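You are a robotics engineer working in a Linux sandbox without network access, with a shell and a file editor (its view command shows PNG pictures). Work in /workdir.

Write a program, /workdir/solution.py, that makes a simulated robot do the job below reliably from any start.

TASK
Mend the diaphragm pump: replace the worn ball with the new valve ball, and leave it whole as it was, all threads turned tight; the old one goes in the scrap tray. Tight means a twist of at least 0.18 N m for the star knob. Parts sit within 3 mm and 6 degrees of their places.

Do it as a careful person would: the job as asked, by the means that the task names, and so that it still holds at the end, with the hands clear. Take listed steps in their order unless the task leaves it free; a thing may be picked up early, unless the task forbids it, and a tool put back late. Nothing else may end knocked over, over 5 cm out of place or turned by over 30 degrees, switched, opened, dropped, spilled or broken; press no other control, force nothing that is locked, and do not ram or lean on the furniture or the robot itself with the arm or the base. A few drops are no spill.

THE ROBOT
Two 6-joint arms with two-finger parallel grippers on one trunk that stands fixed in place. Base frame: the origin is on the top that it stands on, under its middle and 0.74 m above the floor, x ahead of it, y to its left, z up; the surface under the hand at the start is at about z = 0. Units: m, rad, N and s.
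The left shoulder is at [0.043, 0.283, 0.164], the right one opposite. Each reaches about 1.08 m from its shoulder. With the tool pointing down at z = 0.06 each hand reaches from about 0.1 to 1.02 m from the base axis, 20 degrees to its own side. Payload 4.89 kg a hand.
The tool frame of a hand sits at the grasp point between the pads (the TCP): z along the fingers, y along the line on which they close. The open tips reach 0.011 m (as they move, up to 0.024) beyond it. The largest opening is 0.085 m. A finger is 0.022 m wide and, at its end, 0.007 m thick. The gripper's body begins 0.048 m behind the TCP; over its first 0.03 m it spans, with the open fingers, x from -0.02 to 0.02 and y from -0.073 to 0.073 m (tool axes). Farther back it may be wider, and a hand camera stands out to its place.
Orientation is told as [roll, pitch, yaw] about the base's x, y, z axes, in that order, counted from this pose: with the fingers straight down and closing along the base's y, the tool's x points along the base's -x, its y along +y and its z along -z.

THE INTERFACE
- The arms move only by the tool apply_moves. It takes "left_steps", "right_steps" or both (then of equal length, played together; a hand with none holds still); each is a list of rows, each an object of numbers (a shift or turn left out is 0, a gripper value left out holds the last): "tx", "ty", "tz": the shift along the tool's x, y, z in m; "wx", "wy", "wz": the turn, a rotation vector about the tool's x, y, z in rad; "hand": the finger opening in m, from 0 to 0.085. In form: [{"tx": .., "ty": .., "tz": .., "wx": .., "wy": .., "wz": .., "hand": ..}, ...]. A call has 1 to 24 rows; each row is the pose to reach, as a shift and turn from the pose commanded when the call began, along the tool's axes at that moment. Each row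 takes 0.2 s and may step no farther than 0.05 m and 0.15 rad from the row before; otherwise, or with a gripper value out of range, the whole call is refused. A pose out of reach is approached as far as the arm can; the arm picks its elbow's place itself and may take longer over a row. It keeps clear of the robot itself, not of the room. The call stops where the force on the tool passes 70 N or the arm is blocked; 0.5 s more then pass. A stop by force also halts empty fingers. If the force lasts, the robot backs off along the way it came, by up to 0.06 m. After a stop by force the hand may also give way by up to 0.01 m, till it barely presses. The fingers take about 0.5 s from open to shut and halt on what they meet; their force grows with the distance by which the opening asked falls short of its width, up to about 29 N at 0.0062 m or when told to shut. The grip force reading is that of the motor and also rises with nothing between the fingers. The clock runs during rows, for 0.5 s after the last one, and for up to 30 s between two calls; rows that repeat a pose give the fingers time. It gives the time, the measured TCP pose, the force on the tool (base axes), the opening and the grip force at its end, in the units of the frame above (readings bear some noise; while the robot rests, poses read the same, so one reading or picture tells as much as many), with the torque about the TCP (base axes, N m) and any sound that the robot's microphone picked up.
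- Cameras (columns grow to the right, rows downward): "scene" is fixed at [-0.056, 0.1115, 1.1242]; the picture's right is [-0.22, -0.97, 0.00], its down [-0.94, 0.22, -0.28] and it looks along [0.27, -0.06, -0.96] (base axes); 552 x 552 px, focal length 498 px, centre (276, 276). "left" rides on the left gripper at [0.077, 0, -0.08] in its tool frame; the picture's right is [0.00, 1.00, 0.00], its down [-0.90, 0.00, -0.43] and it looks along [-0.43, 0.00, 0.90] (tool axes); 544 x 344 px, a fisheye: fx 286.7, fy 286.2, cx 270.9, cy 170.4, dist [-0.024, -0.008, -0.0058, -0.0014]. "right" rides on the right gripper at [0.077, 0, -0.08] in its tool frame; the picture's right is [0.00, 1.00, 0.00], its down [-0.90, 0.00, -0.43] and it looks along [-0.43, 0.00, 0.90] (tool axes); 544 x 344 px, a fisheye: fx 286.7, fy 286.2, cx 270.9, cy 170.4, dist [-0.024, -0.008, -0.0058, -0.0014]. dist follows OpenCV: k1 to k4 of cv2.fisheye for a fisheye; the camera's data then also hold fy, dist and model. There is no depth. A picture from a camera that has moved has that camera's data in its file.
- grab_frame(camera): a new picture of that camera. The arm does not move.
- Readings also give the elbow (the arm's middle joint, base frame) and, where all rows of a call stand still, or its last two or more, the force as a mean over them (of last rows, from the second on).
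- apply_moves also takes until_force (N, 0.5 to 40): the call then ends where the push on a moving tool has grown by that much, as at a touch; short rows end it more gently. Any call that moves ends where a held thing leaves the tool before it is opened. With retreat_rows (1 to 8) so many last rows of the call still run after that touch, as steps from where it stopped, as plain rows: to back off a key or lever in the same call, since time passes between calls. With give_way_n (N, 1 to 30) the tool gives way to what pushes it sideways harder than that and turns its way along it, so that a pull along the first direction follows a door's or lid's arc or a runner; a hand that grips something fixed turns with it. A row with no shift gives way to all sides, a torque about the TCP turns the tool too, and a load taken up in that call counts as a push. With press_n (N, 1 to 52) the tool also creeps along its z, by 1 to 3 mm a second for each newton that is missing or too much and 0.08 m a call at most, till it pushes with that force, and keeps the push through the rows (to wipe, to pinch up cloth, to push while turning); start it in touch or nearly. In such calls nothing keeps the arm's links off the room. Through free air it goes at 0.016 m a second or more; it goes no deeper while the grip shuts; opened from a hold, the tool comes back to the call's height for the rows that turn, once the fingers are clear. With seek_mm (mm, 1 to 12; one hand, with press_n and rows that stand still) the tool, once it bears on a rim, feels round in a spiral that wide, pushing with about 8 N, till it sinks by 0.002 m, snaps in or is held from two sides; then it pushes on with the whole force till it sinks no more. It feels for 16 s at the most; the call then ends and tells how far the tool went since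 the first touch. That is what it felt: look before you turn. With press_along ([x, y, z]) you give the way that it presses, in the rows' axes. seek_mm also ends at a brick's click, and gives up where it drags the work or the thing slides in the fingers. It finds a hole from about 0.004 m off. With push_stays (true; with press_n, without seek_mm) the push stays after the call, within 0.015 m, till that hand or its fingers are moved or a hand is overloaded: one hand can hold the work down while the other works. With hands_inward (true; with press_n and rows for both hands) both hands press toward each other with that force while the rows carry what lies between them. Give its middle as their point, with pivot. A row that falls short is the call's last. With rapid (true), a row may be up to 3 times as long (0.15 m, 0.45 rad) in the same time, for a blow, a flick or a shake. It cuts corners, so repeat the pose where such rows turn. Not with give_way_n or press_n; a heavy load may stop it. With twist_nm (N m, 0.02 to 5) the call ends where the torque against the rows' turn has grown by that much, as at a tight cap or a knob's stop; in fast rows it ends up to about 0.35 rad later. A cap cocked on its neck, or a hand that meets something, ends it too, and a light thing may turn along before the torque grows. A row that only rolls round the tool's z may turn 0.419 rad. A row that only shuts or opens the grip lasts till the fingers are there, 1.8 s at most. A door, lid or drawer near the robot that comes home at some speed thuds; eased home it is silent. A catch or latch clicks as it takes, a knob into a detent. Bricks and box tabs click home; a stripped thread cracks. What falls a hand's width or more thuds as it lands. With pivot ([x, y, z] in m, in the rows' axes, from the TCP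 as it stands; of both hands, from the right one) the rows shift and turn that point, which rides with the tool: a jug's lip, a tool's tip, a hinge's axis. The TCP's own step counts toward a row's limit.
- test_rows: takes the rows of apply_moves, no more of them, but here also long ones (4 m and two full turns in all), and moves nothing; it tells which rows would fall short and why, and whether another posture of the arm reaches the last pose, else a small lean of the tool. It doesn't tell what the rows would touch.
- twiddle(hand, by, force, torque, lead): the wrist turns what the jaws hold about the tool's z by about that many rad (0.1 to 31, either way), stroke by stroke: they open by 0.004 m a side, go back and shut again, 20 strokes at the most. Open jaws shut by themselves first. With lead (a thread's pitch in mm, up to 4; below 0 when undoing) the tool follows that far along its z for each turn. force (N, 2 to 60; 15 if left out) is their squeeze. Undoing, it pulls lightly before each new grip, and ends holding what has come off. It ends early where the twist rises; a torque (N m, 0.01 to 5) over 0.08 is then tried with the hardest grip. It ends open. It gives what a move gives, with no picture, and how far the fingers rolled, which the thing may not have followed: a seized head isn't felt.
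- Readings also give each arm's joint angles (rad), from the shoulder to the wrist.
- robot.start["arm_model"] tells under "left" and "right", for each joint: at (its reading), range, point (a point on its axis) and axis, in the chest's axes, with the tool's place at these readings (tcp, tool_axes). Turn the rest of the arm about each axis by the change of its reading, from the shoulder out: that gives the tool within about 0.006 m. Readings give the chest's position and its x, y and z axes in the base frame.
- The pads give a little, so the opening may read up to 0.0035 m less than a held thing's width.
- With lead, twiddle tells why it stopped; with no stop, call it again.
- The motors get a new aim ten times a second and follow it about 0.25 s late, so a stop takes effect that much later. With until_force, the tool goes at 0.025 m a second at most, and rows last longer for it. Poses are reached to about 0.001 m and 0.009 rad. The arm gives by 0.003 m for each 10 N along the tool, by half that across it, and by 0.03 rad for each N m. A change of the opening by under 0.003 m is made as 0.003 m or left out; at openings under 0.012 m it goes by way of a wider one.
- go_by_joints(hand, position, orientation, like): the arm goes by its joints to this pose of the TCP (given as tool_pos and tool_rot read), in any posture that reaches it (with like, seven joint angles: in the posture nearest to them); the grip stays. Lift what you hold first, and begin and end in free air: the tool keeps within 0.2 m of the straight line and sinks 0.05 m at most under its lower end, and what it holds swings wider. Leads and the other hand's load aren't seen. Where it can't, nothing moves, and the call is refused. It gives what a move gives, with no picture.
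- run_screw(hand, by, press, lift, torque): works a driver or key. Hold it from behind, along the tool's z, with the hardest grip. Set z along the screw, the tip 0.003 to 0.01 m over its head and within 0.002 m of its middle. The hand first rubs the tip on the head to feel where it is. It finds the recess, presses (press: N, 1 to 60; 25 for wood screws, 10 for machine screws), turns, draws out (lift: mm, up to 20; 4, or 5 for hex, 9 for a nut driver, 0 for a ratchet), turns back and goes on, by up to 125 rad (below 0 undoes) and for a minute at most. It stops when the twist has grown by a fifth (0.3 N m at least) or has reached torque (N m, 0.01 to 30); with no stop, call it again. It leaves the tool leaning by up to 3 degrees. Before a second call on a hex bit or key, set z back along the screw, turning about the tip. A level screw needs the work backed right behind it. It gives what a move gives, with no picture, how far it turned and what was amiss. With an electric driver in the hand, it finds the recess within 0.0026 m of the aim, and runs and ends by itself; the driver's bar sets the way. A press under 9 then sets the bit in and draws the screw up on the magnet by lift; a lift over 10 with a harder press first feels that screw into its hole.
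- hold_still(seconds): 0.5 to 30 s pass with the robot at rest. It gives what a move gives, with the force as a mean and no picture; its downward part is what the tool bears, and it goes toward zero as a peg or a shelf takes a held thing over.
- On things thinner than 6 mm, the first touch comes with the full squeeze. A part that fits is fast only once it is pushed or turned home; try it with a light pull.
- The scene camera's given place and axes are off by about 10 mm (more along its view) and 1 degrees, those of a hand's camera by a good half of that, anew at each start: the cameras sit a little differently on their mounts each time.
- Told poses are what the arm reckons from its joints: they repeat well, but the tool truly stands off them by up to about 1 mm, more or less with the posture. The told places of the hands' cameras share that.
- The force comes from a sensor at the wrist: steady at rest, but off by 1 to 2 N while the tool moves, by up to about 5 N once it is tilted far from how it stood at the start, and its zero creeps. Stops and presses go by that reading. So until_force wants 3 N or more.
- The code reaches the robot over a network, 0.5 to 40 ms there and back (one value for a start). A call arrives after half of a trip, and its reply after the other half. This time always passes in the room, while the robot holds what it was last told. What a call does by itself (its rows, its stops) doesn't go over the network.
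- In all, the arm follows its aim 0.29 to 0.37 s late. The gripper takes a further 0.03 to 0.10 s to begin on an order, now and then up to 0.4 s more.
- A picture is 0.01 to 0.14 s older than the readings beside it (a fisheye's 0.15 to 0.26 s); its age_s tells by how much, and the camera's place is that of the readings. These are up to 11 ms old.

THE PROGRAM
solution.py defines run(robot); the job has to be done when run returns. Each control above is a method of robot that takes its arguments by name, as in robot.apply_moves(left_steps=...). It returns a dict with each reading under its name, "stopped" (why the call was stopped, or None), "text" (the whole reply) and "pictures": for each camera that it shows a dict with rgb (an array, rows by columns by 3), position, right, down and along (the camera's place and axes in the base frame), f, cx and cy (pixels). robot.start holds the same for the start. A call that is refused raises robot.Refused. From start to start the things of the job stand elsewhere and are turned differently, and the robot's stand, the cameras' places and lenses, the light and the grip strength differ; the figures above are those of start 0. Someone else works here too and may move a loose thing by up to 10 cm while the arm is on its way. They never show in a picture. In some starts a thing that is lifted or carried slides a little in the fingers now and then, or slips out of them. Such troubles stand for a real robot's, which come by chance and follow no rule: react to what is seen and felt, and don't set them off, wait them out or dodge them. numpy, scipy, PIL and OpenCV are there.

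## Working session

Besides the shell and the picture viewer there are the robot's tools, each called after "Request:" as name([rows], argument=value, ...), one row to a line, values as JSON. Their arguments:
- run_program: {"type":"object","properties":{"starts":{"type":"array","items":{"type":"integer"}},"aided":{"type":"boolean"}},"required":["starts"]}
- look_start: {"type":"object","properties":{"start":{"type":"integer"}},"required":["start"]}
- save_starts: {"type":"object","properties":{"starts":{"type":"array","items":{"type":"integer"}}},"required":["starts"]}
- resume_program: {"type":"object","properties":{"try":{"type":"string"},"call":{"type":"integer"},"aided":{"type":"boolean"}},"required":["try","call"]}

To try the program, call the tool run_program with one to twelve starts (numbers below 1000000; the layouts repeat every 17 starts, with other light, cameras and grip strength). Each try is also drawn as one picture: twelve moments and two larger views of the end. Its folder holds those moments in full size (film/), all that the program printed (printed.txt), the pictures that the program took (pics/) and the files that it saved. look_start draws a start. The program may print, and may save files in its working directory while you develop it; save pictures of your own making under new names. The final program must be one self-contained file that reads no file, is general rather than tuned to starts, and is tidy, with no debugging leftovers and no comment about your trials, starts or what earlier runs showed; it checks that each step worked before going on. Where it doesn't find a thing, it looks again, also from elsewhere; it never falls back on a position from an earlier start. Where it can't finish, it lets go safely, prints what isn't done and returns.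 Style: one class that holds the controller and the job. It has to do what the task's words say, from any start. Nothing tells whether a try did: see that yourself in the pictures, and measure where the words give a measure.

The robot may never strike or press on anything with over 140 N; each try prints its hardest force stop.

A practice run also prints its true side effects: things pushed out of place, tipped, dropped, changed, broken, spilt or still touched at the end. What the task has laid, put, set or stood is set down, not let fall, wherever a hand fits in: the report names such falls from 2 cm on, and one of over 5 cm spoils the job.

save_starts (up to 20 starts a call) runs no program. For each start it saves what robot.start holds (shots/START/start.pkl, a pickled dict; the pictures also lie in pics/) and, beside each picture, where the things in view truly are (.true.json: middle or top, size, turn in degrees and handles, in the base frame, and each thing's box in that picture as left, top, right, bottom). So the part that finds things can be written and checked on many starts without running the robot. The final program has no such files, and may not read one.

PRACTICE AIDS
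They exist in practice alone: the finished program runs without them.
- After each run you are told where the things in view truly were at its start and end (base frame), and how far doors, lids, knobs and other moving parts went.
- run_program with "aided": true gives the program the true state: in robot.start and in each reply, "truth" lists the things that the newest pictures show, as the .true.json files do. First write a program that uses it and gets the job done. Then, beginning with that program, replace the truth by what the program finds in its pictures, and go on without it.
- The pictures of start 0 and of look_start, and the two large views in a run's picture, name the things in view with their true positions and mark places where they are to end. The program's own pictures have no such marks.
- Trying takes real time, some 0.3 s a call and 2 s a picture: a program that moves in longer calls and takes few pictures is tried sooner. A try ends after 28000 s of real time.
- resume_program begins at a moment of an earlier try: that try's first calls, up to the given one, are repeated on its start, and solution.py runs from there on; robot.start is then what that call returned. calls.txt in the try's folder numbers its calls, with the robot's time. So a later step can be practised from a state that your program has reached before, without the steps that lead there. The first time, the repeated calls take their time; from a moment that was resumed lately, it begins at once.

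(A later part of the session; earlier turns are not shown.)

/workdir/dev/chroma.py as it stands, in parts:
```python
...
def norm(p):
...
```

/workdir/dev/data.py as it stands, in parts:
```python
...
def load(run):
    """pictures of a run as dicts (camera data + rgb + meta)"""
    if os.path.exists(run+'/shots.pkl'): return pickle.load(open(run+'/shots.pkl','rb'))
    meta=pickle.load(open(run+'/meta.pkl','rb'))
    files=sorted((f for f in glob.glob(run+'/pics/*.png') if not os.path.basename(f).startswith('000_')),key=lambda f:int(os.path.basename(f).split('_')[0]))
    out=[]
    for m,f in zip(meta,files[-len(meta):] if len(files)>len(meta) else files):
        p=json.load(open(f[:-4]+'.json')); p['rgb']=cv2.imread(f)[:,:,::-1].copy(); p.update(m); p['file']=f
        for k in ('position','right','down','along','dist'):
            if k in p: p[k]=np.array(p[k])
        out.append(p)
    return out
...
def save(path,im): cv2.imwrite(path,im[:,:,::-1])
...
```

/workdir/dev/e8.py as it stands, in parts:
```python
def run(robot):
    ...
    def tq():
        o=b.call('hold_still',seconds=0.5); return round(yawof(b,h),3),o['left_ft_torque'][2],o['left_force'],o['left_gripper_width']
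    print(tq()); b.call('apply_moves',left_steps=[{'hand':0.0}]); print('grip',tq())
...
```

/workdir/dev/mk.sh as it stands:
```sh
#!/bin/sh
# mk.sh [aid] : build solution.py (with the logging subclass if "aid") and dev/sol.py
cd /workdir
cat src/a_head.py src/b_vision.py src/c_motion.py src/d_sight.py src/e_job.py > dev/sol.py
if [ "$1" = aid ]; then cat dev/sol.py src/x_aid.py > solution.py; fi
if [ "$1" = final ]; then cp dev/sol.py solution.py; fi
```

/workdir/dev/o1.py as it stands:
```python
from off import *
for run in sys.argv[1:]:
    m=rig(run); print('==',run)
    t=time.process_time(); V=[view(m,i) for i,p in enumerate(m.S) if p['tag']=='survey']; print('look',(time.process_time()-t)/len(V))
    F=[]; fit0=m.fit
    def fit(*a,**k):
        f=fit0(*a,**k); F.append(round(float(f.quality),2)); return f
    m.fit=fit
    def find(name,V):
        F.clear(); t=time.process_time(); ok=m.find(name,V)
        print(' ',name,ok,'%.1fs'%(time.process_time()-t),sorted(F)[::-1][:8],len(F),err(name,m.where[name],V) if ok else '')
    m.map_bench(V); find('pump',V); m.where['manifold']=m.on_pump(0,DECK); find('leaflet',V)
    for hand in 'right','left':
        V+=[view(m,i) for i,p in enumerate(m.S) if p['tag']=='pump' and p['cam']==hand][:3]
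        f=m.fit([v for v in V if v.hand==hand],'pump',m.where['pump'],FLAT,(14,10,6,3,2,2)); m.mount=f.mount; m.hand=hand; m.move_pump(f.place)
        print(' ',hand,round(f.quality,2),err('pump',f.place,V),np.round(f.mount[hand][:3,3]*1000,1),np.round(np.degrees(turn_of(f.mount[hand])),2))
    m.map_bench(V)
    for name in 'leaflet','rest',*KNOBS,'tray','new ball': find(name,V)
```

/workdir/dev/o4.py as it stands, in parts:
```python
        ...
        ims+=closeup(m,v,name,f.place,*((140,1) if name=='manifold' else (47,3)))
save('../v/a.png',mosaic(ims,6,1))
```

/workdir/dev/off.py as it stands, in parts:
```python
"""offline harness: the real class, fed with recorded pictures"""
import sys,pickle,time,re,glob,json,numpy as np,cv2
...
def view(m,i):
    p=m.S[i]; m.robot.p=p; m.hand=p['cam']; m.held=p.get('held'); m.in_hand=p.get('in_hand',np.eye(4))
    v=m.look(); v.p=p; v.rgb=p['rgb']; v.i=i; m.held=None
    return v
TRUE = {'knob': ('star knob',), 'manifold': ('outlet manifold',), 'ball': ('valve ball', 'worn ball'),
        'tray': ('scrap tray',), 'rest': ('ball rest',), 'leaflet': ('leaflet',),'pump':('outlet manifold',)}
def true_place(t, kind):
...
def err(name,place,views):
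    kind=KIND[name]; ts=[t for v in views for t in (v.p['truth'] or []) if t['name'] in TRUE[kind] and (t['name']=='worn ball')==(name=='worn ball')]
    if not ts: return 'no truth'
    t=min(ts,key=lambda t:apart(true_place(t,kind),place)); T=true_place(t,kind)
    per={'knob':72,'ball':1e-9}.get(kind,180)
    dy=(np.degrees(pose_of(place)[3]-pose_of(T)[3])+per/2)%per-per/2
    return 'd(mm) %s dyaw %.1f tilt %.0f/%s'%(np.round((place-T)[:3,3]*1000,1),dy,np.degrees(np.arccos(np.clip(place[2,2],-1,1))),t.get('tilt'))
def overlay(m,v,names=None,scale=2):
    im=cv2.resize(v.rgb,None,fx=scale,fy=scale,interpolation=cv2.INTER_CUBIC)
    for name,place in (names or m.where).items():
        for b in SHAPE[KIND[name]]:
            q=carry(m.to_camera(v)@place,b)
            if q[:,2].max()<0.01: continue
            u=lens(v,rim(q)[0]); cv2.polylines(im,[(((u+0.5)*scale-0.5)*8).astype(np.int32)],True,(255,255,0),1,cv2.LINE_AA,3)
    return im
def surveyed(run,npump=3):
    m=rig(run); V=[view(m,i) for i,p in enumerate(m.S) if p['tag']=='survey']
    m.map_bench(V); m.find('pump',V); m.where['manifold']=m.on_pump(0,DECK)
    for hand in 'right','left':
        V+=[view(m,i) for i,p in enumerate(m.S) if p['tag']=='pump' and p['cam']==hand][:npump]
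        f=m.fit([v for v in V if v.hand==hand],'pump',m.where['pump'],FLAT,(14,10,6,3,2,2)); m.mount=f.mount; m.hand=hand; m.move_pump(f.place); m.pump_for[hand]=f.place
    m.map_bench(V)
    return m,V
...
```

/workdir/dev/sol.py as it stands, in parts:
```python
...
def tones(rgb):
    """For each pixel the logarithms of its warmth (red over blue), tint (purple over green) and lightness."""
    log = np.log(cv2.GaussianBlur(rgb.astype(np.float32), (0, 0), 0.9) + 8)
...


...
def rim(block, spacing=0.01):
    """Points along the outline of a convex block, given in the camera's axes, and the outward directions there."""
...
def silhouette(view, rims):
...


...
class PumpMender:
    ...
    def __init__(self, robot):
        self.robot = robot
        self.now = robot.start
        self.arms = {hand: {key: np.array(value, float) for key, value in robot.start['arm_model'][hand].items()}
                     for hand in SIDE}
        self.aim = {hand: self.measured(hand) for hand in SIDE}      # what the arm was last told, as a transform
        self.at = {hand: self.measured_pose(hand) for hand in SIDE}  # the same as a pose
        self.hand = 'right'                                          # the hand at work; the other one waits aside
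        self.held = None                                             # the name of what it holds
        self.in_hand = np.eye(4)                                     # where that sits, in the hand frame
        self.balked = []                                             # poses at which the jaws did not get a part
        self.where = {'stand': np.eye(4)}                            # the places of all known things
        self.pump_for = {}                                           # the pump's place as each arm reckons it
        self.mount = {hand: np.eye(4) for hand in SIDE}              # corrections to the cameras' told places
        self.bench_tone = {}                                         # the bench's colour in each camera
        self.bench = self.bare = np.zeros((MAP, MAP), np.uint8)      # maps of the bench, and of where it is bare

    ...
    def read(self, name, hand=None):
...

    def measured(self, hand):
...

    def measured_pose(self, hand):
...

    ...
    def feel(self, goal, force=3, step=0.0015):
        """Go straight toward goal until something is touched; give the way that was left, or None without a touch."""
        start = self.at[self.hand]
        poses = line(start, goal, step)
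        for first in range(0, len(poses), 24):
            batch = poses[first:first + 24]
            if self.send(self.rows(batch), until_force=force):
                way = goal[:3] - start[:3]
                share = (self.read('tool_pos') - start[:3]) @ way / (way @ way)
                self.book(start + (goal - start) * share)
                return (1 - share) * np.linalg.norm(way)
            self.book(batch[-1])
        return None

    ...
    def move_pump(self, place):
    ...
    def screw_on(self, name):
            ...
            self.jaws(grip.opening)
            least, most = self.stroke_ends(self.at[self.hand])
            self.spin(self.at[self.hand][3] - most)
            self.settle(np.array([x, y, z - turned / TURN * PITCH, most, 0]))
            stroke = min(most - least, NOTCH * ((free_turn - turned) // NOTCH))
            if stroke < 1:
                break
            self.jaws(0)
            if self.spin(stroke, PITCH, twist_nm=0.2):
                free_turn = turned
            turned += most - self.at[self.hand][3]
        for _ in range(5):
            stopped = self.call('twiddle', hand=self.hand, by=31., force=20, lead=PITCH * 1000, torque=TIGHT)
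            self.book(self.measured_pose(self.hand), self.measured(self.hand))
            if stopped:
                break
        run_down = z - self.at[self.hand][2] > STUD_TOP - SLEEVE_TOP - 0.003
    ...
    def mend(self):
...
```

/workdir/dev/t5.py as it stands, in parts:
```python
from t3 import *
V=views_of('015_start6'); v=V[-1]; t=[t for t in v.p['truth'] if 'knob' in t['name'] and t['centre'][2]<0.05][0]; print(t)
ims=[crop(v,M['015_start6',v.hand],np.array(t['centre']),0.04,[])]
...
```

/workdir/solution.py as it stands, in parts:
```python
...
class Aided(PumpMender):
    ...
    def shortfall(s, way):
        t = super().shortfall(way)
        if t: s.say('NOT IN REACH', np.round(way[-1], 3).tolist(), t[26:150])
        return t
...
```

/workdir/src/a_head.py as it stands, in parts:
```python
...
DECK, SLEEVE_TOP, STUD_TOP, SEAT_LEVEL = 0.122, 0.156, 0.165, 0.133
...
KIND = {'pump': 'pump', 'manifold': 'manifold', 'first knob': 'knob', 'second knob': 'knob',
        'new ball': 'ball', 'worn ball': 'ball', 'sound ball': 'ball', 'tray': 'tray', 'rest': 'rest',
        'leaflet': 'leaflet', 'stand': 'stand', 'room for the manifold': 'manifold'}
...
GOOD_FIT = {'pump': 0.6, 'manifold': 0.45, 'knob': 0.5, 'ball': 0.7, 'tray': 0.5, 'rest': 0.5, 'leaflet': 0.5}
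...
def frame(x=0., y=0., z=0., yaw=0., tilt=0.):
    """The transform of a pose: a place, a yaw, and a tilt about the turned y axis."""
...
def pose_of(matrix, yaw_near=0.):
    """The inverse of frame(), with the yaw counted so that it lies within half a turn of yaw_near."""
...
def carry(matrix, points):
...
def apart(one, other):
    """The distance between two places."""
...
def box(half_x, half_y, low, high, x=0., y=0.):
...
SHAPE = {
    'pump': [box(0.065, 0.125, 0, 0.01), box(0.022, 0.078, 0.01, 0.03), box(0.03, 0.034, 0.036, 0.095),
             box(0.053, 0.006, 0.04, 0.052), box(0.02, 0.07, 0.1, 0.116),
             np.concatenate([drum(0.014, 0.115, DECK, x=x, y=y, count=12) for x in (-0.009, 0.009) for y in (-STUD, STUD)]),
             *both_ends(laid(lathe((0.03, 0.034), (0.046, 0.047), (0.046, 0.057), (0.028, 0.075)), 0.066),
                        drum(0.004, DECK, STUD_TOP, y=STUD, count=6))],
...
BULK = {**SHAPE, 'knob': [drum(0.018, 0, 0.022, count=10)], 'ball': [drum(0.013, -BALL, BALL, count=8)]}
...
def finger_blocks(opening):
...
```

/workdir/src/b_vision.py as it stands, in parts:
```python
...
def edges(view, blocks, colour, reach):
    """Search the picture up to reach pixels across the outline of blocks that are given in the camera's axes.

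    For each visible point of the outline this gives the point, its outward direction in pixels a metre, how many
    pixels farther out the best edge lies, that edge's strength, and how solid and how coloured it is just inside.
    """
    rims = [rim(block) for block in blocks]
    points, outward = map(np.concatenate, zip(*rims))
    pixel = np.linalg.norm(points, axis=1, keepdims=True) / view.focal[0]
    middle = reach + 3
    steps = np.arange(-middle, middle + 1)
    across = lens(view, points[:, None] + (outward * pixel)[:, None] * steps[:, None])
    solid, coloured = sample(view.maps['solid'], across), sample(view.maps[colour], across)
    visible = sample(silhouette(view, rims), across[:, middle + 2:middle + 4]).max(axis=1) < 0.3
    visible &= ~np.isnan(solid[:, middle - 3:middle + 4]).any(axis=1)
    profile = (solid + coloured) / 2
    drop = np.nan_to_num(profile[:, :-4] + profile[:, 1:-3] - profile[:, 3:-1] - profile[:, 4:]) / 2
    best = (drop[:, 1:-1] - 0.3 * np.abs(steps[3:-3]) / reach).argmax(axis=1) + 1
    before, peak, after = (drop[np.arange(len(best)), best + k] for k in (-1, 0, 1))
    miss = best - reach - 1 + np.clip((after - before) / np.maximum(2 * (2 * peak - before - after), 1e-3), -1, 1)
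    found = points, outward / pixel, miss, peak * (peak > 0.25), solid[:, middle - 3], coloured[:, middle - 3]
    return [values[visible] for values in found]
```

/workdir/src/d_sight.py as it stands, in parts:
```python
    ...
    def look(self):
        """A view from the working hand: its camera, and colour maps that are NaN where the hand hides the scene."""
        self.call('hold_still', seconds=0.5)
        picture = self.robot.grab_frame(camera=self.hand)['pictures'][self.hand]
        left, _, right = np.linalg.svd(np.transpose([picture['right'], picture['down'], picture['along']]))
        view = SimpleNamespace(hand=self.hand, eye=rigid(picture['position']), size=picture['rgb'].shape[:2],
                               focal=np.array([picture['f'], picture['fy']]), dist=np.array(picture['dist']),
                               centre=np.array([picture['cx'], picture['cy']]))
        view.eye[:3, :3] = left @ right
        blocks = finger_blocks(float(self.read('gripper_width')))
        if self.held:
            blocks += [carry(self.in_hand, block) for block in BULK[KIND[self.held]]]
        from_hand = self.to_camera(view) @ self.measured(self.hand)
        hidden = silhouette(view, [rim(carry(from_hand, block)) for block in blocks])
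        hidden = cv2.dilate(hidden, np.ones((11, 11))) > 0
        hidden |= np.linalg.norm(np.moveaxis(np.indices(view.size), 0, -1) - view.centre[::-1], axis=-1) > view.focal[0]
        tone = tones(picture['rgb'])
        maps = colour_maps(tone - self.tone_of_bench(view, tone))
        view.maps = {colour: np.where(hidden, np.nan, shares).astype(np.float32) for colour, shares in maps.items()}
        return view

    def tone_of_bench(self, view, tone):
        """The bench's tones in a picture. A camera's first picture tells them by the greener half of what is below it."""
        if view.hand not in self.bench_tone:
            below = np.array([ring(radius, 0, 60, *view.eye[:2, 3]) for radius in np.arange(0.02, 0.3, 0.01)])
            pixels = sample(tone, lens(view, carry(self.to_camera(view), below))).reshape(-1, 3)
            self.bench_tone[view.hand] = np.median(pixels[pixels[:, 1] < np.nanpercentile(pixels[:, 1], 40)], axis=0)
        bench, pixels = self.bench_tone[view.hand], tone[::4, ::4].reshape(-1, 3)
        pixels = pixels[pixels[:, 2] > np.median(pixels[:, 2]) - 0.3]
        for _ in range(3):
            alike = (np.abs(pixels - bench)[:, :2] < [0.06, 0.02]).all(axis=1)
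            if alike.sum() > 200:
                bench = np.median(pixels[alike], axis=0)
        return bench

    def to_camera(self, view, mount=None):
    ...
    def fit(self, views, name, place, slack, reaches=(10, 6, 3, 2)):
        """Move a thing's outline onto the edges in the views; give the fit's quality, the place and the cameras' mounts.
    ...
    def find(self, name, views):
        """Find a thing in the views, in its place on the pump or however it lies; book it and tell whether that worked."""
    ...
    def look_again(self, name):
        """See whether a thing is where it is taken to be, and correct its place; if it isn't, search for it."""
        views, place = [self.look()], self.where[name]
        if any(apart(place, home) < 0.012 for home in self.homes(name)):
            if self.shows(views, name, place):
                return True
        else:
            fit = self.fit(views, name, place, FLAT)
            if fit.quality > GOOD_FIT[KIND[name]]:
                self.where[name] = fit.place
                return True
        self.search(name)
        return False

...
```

View /workdir/v/a.png

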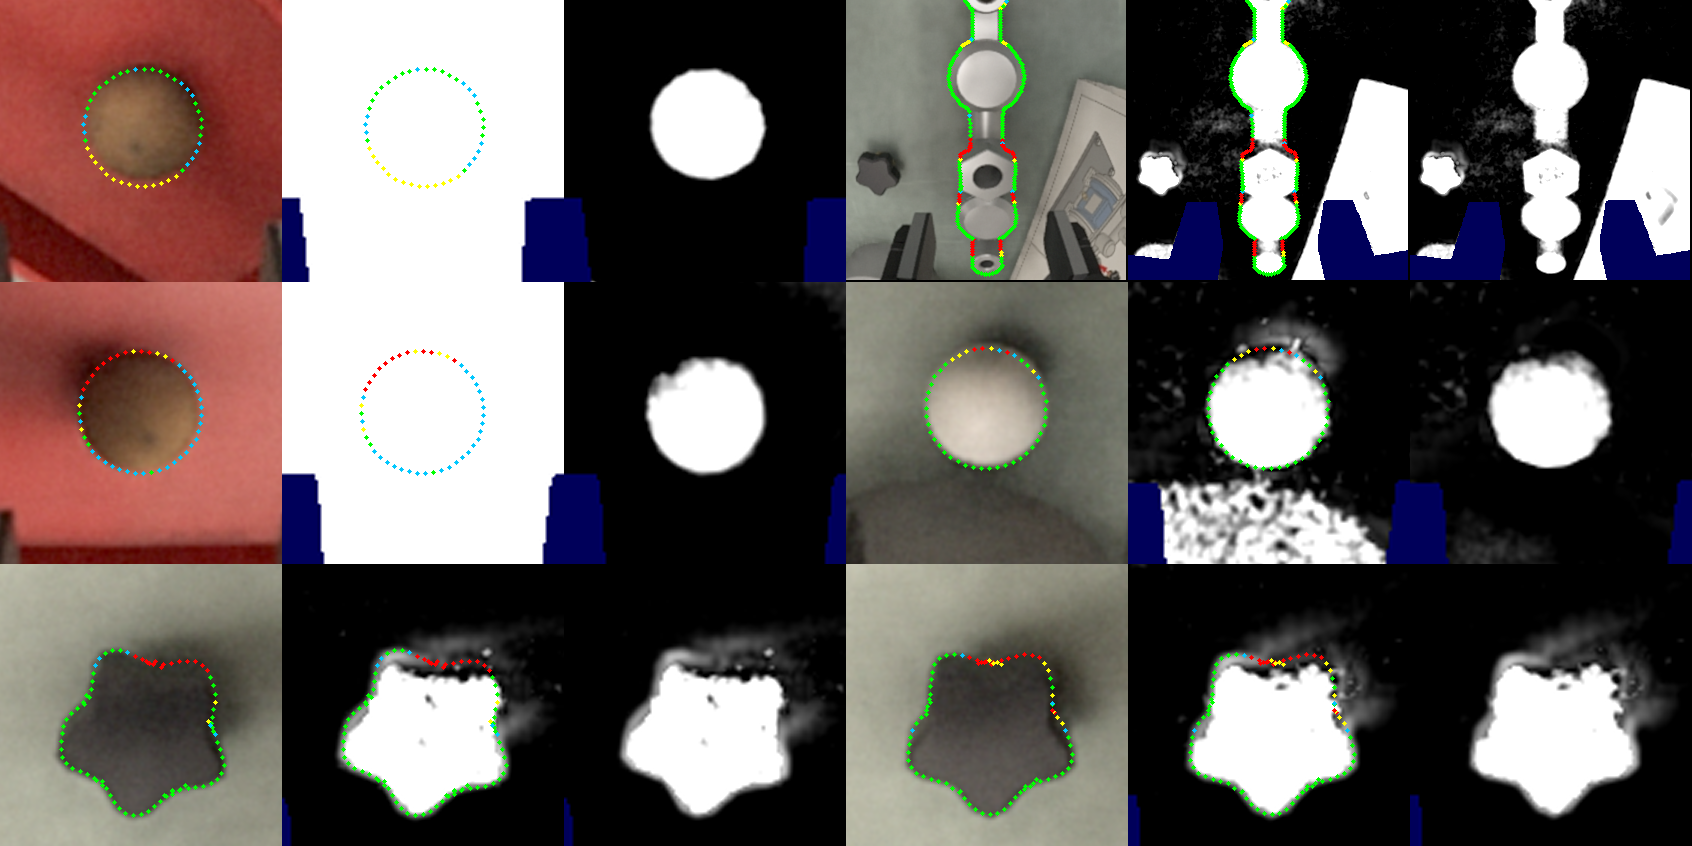

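```bash
cd /workdir; python3 - <<'EOF'
p='src/b_vision.py'; s=open(p).read()
s=s.replace("""    profile = (solid + coloured) / 2
    drop = np.nan_to_num(profile[:, :-4] + profile[:, 1:-3] - profile[:, 3:-1] - profile[:, 4:]) / 2
""","""    profile = np.array([solid, coloured, (solid + coloured) * 0.6])
    drop = np.nan_to_num(profile[..., :-4] + profile[..., 1:-3] - profile[..., 3:-1] - profile[..., 4:]).max(axis=0) / 2.4
""")
open(p,'w').write(s)
p='src/d_sight.py'; s=open(p).read()
s=s.replace("if fit.quality > GOOD_FIT[KIND[name]]:","if fit.quality > 0.7 * GOOD_FIT[KIND[name]]:")
open(p,'w').write(s)
EOF
dev/mk.sh; cd dev; (python3 o3.py 015_start3 015_start4 | grep -E "fit|==" | cut -d'|' -f1 > ../v/o1a.txt &  python3 o1.py 011_start8 011_start4 011_start5 > ../v/o1b.txt 2>&1; wait); cat ../v/o1a.txt; cat ../v/o1b.txt | grep -v look | sed 's/, [-0-9.]*, [-0-9.]*, [-0-9.]*, [-0-9.]*\] /] /' | cut -c1-130
```

```text
== 015_start3
16 r again first knob fit 0.74 d(mm) [-0.3 -0.7  0. ] dyaw 0.7 tilt 0/0  
19 l again second knob fit 0.97 d(mm) [-1.9 -1.9  0. ] dyaw -0.1 tilt 0/0  
24 r again manifold fit 0.67 d(mm) [-0.7  0.6  0. ] dyaw 0.0 tilt 0/0  
26 r tray fit 0.97 d(mm) [ 0.1 -2.   0. ] dyaw -0.1 tilt 0/None  
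30 l tray fit 0.96 d(mm) [-0.2 -0.4  0. ] dyaw -2.7 tilt 0/None  
32 l again worn ball fit 0.76 d(mm) [-0.4 -0.3  0. ] dyaw 0.0 tilt 0/11  
33 r again new ball fit 1.00 d(mm) [-0.1  0.3  0. ] dyaw 0.0 tilt 0/0  
38 r again manifold fit 0.66 d(mm) [-0.6  0.8  0. ] dyaw 0.1 tilt 0/0  
43 r again first knob fit 0.86 d(mm) [ 0.2 -0.   0. ] dyaw 0.4 tilt 0/0  
44 r again first knob fit 0.87 d(mm) [-0.6 -0.2  0. ] dyaw -0.4 tilt 0/0  
49 l again second knob fit 0.88 d(mm) [-1.9 -1.3  0. ] dyaw -0.6 tilt 0/0  
== 015_start4
16 l again first knob fit 0.79 d(mm) [ 1.  -0.5  0. ] dyaw 0.2 tilt 0/0  
19 r again second knob fit 0.62 d(mm) [-0.1 -1.   0. ] dyaw -0.8 tilt 0/0  
24 l again manifold fit 0.65 d(mm) [-0.5 -1.5  0. ] dyaw 0.4 tilt 0/0  
26 l tray fit 0.82 d(mm) [3.4 2.5 0. ] dyaw 0.7 tilt 0/None  
30 r tray fit 0.92 d(mm) [-0.7  1.5  0. ] dyaw 1.3 tilt 0/None  
32 r again worn ball fit 0.75 d(mm) [-0.1  0.1  0. ] dyaw 0.0 tilt 0/0  
33 r again new ball fit 0.81 d(mm) [-1.4  0.3  0. ] dyaw -0.0 tilt 0/0  
38 l again manifold fit 0.64 d(mm) [-0.8 -1.5  0. ] dyaw 0.4 tilt 0/0  
43 l again first knob fit 0.87 d(mm) [ 0.6 -0.   0. ] dyaw -0.1 tilt 0/0  
48 r again second knob fit 0.59 d(mm) [ 0.1 -0.6  0. ] dyaw 0.1 tilt 0/0  
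== 011_start8
  pump True 1.6s [0.79] 5 d(mm) [-1.5  0.4  0. ] dyaw 0.1 tilt 0/0
  leaflet True 1.3s [0.66, 0.29, 0.08, 0.06] 10 no truth
  right 0.83 d(mm) [-1.1  0.6  0. ] dyaw -0.0 tilt 0/0 [ 0.4 -1.7  6.6] [ 0.2   0.41 -0.35]
  left 0.8 d(mm) [-1.  -0.2  0. ] dyaw 0.1 tilt 0/0 [-3.9 -0.9 -2.6] [-0.26  0.01  0.02]
  leaflet True 2.2s [0.71, 0.27, 0.11, -0.08] 10 d(mm) [-4.   0.7 -0.5] dyaw -0.1 tilt 0/0
  rest True 1.3s [0.94] 5 d(mm) [-0.6 -0.1  0. ] dyaw 0.1 tilt 0/0
  first knob True 0.4s [0.77, 0.76, 0.74, 0.32] 4 d(mm) [-0.8 -0.1 -1. ] dyaw -0.2 tilt 0/0
  second knob True 0.4s [0.83, 0.83, 0.82, 0.15] 4 d(mm) [-0.7  0.5 -0.9] dyaw -0.6 tilt 0/0
  tray True 1.5s [0.96] 5 d(mm) [ 0.6 -2.6  0. ] dyaw 0.1 tilt 0/None
  new ball True 1.0s [1.0, 1.0, 0.55, 0.49] 15 d(mm) [-0.4 -0.1 -0.4] dyaw 0.0 tilt 0/0
== 011_start4
  pump True 1.5s [0.86] 5 d(mm) [-0.1 -0.8  0. ] dyaw 0.2 tilt 0/0
  leaflet True 1.2s [0.97, 0.74, 0.3, 0.24] 10 d(mm) [ 1.3  0.5 -0.5] dyaw -0.2 tilt 0/0
  right 0.86 d(mm) [-0.2 -0.5  0. ] dyaw 0.2 tilt 0/0 [-5.7  4.2 -1.5] [-0.12 -0.08  0.18]
  left 0.85 d(mm) [ 0.4 -0.5  0. ] dyaw 0.2 tilt 0/0 [-3.3 -0.9 -8.2] [-0.2   0.22  0.32]
  leaflet True 2.3s [0.97, 0.62, 0.52, 0.3] 10 d(mm) [ 2.5  1.5 -0.5] dyaw -0.4 tilt 0/0
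  rest True 1.0s [0.95] 5 d(mm) [ 0.5 -0.6  0. ] dyaw 0.1 tilt 0/0
  first knob True 0.3s [0.82, 0.81, 0.81, 0.18] 4 d(mm) [-0.3 -1.  -0.7] dyaw 0.5 tilt 0/0
  second knob True 0.3s [0.56, 0.56, 0.56, 0.14] 4 d(mm) [ 0.3 -0.5 -0.7] dyaw 0.9 tilt 0/0
  tray True 1.1s [0.95] 5 d(mm) [ 1.2 -3.5  0. ] dyaw 1.9 tilt 0/None
  new ball True 0.7s [1.0, 1.0, 0.62, 0.59] 15 d(mm) [-0.2 -1.2 -0.4] dyaw 0.0 tilt 0/0
== 011_start5
  pump True 1.0s [0.83] 5 d(mm) [1.3 0.8 0. ] dyaw -0.1 tilt 0/0
  leaflet True 1.0s [0.92, 0.5, 0.45, 0.33] 10 d(mm) [ 3.9  0.7 -0.5] dyaw 0.0 tilt 0/0
  right 0.83 d(mm) [0.6 0.8 0. ] dyaw 0.1 tilt 0/0 [-0.8  1.1  3. ] [-0.15  0.1  -0.54]
  left 0.83 d(mm) [1.5 0.5 0. ] dyaw 0.0 tilt 0/0 [ 2.9  1.1 -4.6] [-0.1   0.25 -0.23]
  leaflet True 1.9s [0.98, 0.62, 0.15, 0.12] 10 d(mm) [ 4.3  2.2 -0.5] dyaw 0.1 tilt 0/0
  rest True 1.4s [0.92] 5 d(mm) [0.8 0.4 0. ] dyaw 0.1 tilt 0/0
  first knob True 0.4s [0.83, 0.83, 0.82, 0.16] 4 d(mm) [ 0.8  0.2 -0.3] dyaw -0.5 tilt 0/0
  second knob True 0.4s [0.49, 0.49, 0.47, 0.11] 4 d(mm) [ 1.   0.3 -0.7] dyaw 0.9 tilt 0/0
  tray True 1.7s [0.93] 5 d(mm) [-0.5  2.6  0. ] dyaw -0.0 tilt 0/None
  new ball True 1.0s [1.0, 1.0, 0.56, 0.56] 15 d(mm) [ 0.   1.1 -0.4] dyaw 0.0 tilt 0/0
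```

```bash
cd /workdir/dev; cat > o5.py <<'EOF'
from off import *
m,V=surveyed('015_start6')
for n in 'leaflet','rest','tray','new ball': m.find(n,V)
print([(i,p['tag']) for i,p in enumerate(m.S) if i>13])
v=view(m,len(m.S)-1); print([t for t in v.p['truth'] if 'knob' in t['name']])
m.move_pump(m.pump_for[v.hand])
F=[]; fit0=m.fit
def fit(*a,**k):
    f=fit0(*a,**k); F.append((round(float(f.quality),2),np.round(f.place[:3,3],3).tolist(),round(float(f.place[2,2]),2))); return f
m.fit=fit
t=time.process_time(); m.homes=lambda n:[]; print(m.find('second knob',[v]),time.process_time()-t); print(sorted(F)[::-1][:12])
save('../v/a.png',overlay(m,v,None,2))
EOF
python3 o5.py
```

```text
[(14, 'hand first knob'), (15, 'search first knob')]
[{'name': 'star knob', 'centre': [0.24, 0.361, 0.011], 'size': [0.033, 0.035, 0.022], 'yaw': 99.0, 'tilt': 180, 'foot_top_z': [0.0, 0.022]}, {'name': 'star knob', 'centre': [0.165, -0.049, 0.167], 'size': [0.033, 0.035, 0.022], 'yaw': -90.0, 'tilt': 0, 'foot_top_z': [0.156, 0.178]}]
True 0.654910619999999
[(0.74, [0.445, 0.154, 0.008], 0.41), (0.71, [0.444, 0.154, 0.008], 0.47), (0.67, [0.458, 0.159, 0.022], -1.0), (0.66, [0.491, 0.107, 0.008], 0.47), (0.65, [0.545, 0.36, 0.008], 0.47), (0.65, [0.543, 0.355, 0.008], 0.47), (0.65, [0.458, 0.159, 0.022], -1.0), (0.63, [0.491, 0.109, 0.008], 0.47), (0.62, [0.444, 0.159, 0.008], 0.47), (0.6, [0.454, 0.156, 0.0], 1.0), (0.58, [0.491, 0.115, 0.008], 0.47), (0.58, [0.454, 0.156, 0.0], 1.0)]
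```

View /workdir/v/a.png

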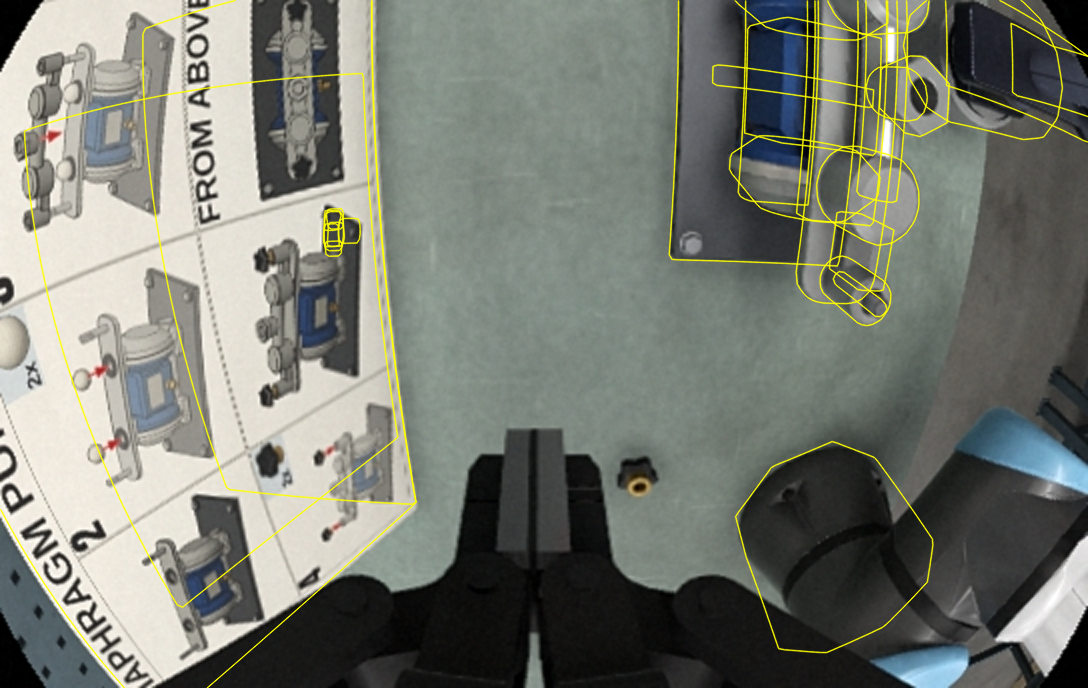

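```bash
cd /workdir; python3 - <<'EOF'
p='src/d_sight.py'; s=open(p).read()
old=s[s.index("        blocks = finger_blocks(float("):s.index("        tone = tones(picture['rgb'])")]
new='''        tone, hidden = tones(picture['rgb']), self.hidden(view)
'''
s=s.replace(old+"        tone = tones(picture['rgb'])\n",new)
s=s.replace('''    def tone_of_bench(self''','''    def hidden(self, view):
        """The pixels that tell nothing: the lens's border, the fingers with their load, and the leaflet's drawings."""
        def covered(place, blocks):
            return silhouette(view, [rim(carry(self.to_camera(view) @ place, block)) for block in blocks])

        blocks = finger_blocks(float(self.read('gripper_width')))
        if self.held:
            blocks += [carry(self.in_hand, block) for block in BULK[KIND[self.held]]]
        marks = cv2.dilate(covered(self.measured(self.hand), blocks), np.ones((11, 11)))
        if 'leaflet' in self.where:
            in_front = covered(self.where['pump'], [box(0.025, 0.12, DECK, 0.18)])
            marks += covered(self.where['leaflet'], SHAPE['leaflet']) * (1 - in_front)
        from_centre = np.linalg.norm(np.moveaxis(np.indices(view.size), 0, -1) - view.centre[::-1], axis=-1)
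        return (marks > 0) | (from_centre > view.focal[0])

    def tone_of_bench(self''')
s=s.replace("and colour maps that are NaN where the hand hides the scene.","and colour maps that are NaN where they tell nothing.")
open(p,'w').write(s)
EOF
dev/mk.sh; cd dev; python3 o5.py
```

```text
[(14, 'hand first knob'), (15, 'search first knob')]
[{'name': 'star knob', 'centre': [0.24, 0.361, 0.011], 'size': [0.033, 0.035, 0.022], 'yaw': 99.0, 'tilt': 180, 'foot_top_z': [0.0, 0.022]}, {'name': 'star knob', 'centre': [0.165, -0.049, 0.167], 'size': [0.033, 0.035, 0.022], 'yaw': -90.0, 'tilt': 0, 'foot_top_z': [0.156, 0.178]}]
True 0.6502950740000006
[(0.94, [0.242, 0.369, 0.008], 0.47), (0.94, [0.242, 0.369, 0.008], 0.46), (0.9, [0.243, 0.354, 0.0], 1.0), (0.9, [0.24, 0.361, 0.022], -1.0), (0.89, [0.243, 0.354, 0.0], 1.0), (0.87, [0.241, 0.361, 0.022], -1.0), (0.87, [0.234, 0.368, 0.008], 0.47), (0.85, [0.24, 0.361, 0.022], -1.0), (0.78, [0.252, 0.363, 0.008], 0.47), (0.78, [0.229, 0.358, 0.008], 0.47), (0.77, [0.242, 0.345, 0.008], 0.47), (0.76, [0.23, 0.363, 0.008], 0.47)]
```

```bash
cd /workdir; cat > src/x_aid.py <<'EOF'


# ---- development only: logging against the truth (the truth steers nothing)
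import pickle, time, sys, traceback
TRUE = {'knob': ('star knob',), 'manifold': ('outlet manifold',), 'ball': ('valve ball', 'worn ball'),
        'tray': ('scrap tray',), 'rest': ('ball rest',), 'leaflet': ('leaflet',), 'pump': ('outlet manifold',)}
def true_place(t, kind):
    if 'top' in t: return frame(t['top'][0], t['top'][1], 0, np.radians(t['yaw'] + 90))
    c = np.array(t['centre']); yaw = np.radians(t['yaw'])
    if kind == 'ball': return frame(*c)
    if kind == 'knob': return frame(*c, yaw) @ frame(-0.0012, 0, -0.011)
    return frame(c[0], c[1], 0 if kind == 'pump' else c[2] - t['size'][2] / 2, yaw + np.pi / 2)
def r3(a): return np.round(np.array(a, float), 3).tolist()
class Spy:
    def __init__(s, robot, owner): s.r, s.o = robot, owner
    def __getattr__(s, k): return getattr(s.r, k)
    def grab_frame(s, **k):
        o = s.r.grab_frame(**k); s.o.truth = o.get('truth') or []; return o
class Aided(PumpMender):
    def __init__(s, robot):
        super().__init__(Spy(robot, s)); s.meta = []; s.log = open('log.txt', 'w'); s.truth = []; s.fits = []; s.cpu = time.process_time()
    def say(s, *a, loud=False):
        print('%6.1f' % s.now['clock'], *a, file=s.log, flush=True)
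        if loud: print('%.0f' % s.now['clock'], *a)
    def call(s, control, **k):
        cpu = time.process_time() - s.cpu
        if cpu > 2: s.say('CPU %.1f' % cpu, [f.name for f in traceback.extract_stack()[-7:-1]])
        st = super().call(control, **k); s.cpu = time.process_time()
        rows = k.get(s.hand + '_steps', [])
        extra = [l for l in s.now['text'].split('\n') if 'sound' in l or 'heard' in l or 'micro' in l]
        s.say('   ', control, len(rows), {a: b for a, b in k.items() if 'steps' not in a}, s.hand, np.round(s.measured_pose(s.hand), 4).tolist(), 'w', s.read('gripper_width'), 'F', s.read('force').tolist(), 'T', s.read('ft_torque').tolist(), (st or '')[:130], extra or '')
        if st and not k.keys() & {'until_force', 'torque', 'twist_nm', 'seek_mm'}: s.say('STOP', st[:110], r3(s.measured_pose(s.hand)), loud=True)
        return st
    def shortfall(s, way):
        t = super().shortfall(way)
        if t and len(way) != 2: s.say('NOT IN REACH', r3(way[-1]), t[26:150])
        return t
    def look(s):
        v = super().look()
        tag = '/'.join(f.name for f in traceback.extract_stack()[-4:-1] if f.name not in ('mend', 'persist')) + ' ' + getattr(s, 'sought', '')
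        s.meta.append(dict(tag=tag, cam=s.hand, truth=s.truth, held=s.held, in_hand=s.in_hand.copy(), where={k: v.copy() for k, v in s.where.items()}, clock=s.now['clock'],
                           mount=s.mount, read={k: v for k, v in s.now.items() if k not in ('pictures', 'text', 'truth', 'arm_model')}))
        pickle.dump(s.meta, open('meta.pkl', 'wb')); s.say('LOOK', len(s.meta) - 1, tag); v.truth = s.truth
        return v
    def fit(s, views, *a, **k):
        f = super().fit(views, *a, **k); s.fits.append((round(float(f.quality), 2), round(float(f.place[2, 2]), 1))); return f
    def judge(s, what, name, truth):
        kind, place = KIND[name], s.where[name]
        ts = [t for t in truth if t['name'] in TRUE[kind] and (t['name'] == 'worn ball') == (name == 'worn ball')]
        best = sorted(s.fits)[::-1]; best = best[:1] + [f for f in best if f[1] != best[0][1]][:1]; s.fits = []
        if not ts: return s.say(what, name, r3(place[:3, 3]), 'NO TRUTH', best, loud=kind != 'leaflet')
        t = min(ts, key=lambda t: apart(true_place(t, kind), place)); T = true_place(t, kind)
        tilt = np.degrees(np.arccos(np.clip(place[2, 2], -1, 1))); odd = kind != 'ball' and (tilt > 5 or (t.get('tilt') or 0) > 5)
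        if odd:
            pts = carry(place, np.concatenate(SHAPE[kind])); d = ((pts.min(0) + pts.max(0)) / 2 - t['centre']) * 1000
        else: d = (place - T)[:3, 3] * 1000
        per = {'knob': 72, 'ball': 1e-9}.get(kind, 180); dy = (np.degrees(pose_of(place)[3] - pose_of(T)[3]) + per / 2) % per - per / 2
        s.say(what, name, r3(place[:3, 3]), 'err', np.round(d, 1).tolist(), 'yaw %.1f' % dy, 'tilt %.0f/%s' % (tilt, t.get('tilt')), best, loud=odd or (np.linalg.norm(d) > (8 if kind in ('tray', 'leaflet') else 4)))
    def find(s, name, views):
        s.fits = []; ok = super().find(name, views)
        if ok: s.judge('FOUND', name, [t for v in views for t in v.truth])
        else: s.say('NOT FOUND', name, sorted(s.fits)[::-1][:3], loud=True)
        return ok
    def look_again(s, name):
        s.fits = []; s.sought = name; ok = super().look_again(name)
        if ok: s.judge('AGAIN', name, s.truth)
        return ok
    def search(s, name):
        s.sought = name; s.say('SEARCH', name, r3(s.where.get(name, np.eye(4))[:3, 3]), s.fits[-1:], loud=True); super().search(name)
    def survey(s):
        super().survey(); s.say('SURVEYED', {h: np.round(p[:3, 3], 4).tolist() for h, p in s.pump_for.items()})
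    def hover(s, name, options, hands):
        p = super().hover(name, options, hands); s.say('HOVER', name, s.hand, 'held', s.held, None if p is None else r3(p), loud=p is None); return p
    def take(s, name, bound_for):
        n = len(s.balked); ok = super().take(name, bound_for); s.say('TAKE', name, ok, 'BALKED' * (len(s.balked) > n), loud=len(s.balked) > n); return ok
    def put(s, places, onto=None):
        name = s.held; ok = super().put(places, onto); s.say('PUT', name, ok, s.held, loud=not ok); return ok
    def start_thread(s, top):
        t = super().start_thread(top); s.say('THREAD', t, loud=not t); return t
    def persist(s, step, *a):
        s.say('STEP', step.__name__, a); return super().persist(step, *a)
def run(robot):
    m = Aided(robot); t = time.process_time()
    try: m.mend()
    except Exception: print(traceback.format_exc()[-900:])
    print('END %.0f' % m.now['clock'], 'cpu', round(time.process_time() - t))
EOF
dev/mk.sh aid; python3 -c "import solution"
```

```text
(no output)
```

Request:
run_program(starts=[0,3], aided=true)

```text
start 0: the program ran to its end; ended at 819 s after 592 calls; force stops 0; side effects: none; picture: runs/016_start0/film.png
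truly, at the start (base frame, m): valve ball middle [0.023, -0.101, 0.013], turned 16.0 degrees; outlet manifold middle [0.165, 0.05, 0.149], turned -90.0 degrees; star knob middle [0.165, 0.147, 0.167], turned -90.0 degrees; star knob middle [0.165, -0.049, 0.167], turned -90.0 degrees; scrap tray top [0.26, -0.21, 0.004], turned -90.0 degrees; leaflet middle [0.478, -0.053, 0.133], turned -97.0 degrees
truly, at the end (base frame, m): outlet manifold middle [0.165, 0.049, 0.149], turned -90.0 degrees; star knob middle [0.165, 0.149, 0.167], turned 71.0 degrees; star knob middle [0.166, -0.048, 0.167], turned -1.0 degrees; worn ball middle [0.259, -0.211, 0.017], turned -90.0 degrees; scrap tray top [0.26, -0.21, 0.004], turned -90.0 degrees
445 SEARCH new ball [0.022, -0.101, 0.013] [(0.4, 1.0)]
The pump is mended.
END 819 cpu 28

start 3: the program ran to its end; ended at 851 s after 590 calls; force stops 0; side effects: none; picture: runs/016_start3/film.png
truly, at the start (base frame, m): valve ball middle [0.277, -0.048, 0.013], turned 137.0 degrees; outlet manifold middle [0.135, -0.05, 0.149], turned 90.0 degrees; star knob middle [0.135, -0.147, 0.167], turned 90.0 degrees; star knob middle [0.135, 0.049, 0.167], turned 90.0 degrees; scrap tray top [0.04, 0.21, 0.004], turned 90.0 degrees
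truly, at the end (base frame, m): outlet manifold middle [0.134, -0.05, 0.149], turned 90.0 degrees; star knob middle [0.134, -0.147, 0.167], turned 142.0 degrees; star knob middle [0.136, 0.048, 0.167], turned 0.0 degrees; worn ball middle [0.04, 0.209, 0.017], turned 135.0 degrees; scrap tray top [0.04, 0.21, 0.004], turned 90.0 degrees
89 SEARCH first knob [0.134, 0.047, 0.156] []
381 SEARCH second knob [0.27, -0.18, 0.0] [(0.27, 1.0)]
The pump is mended.
END 852 cpu 30
```

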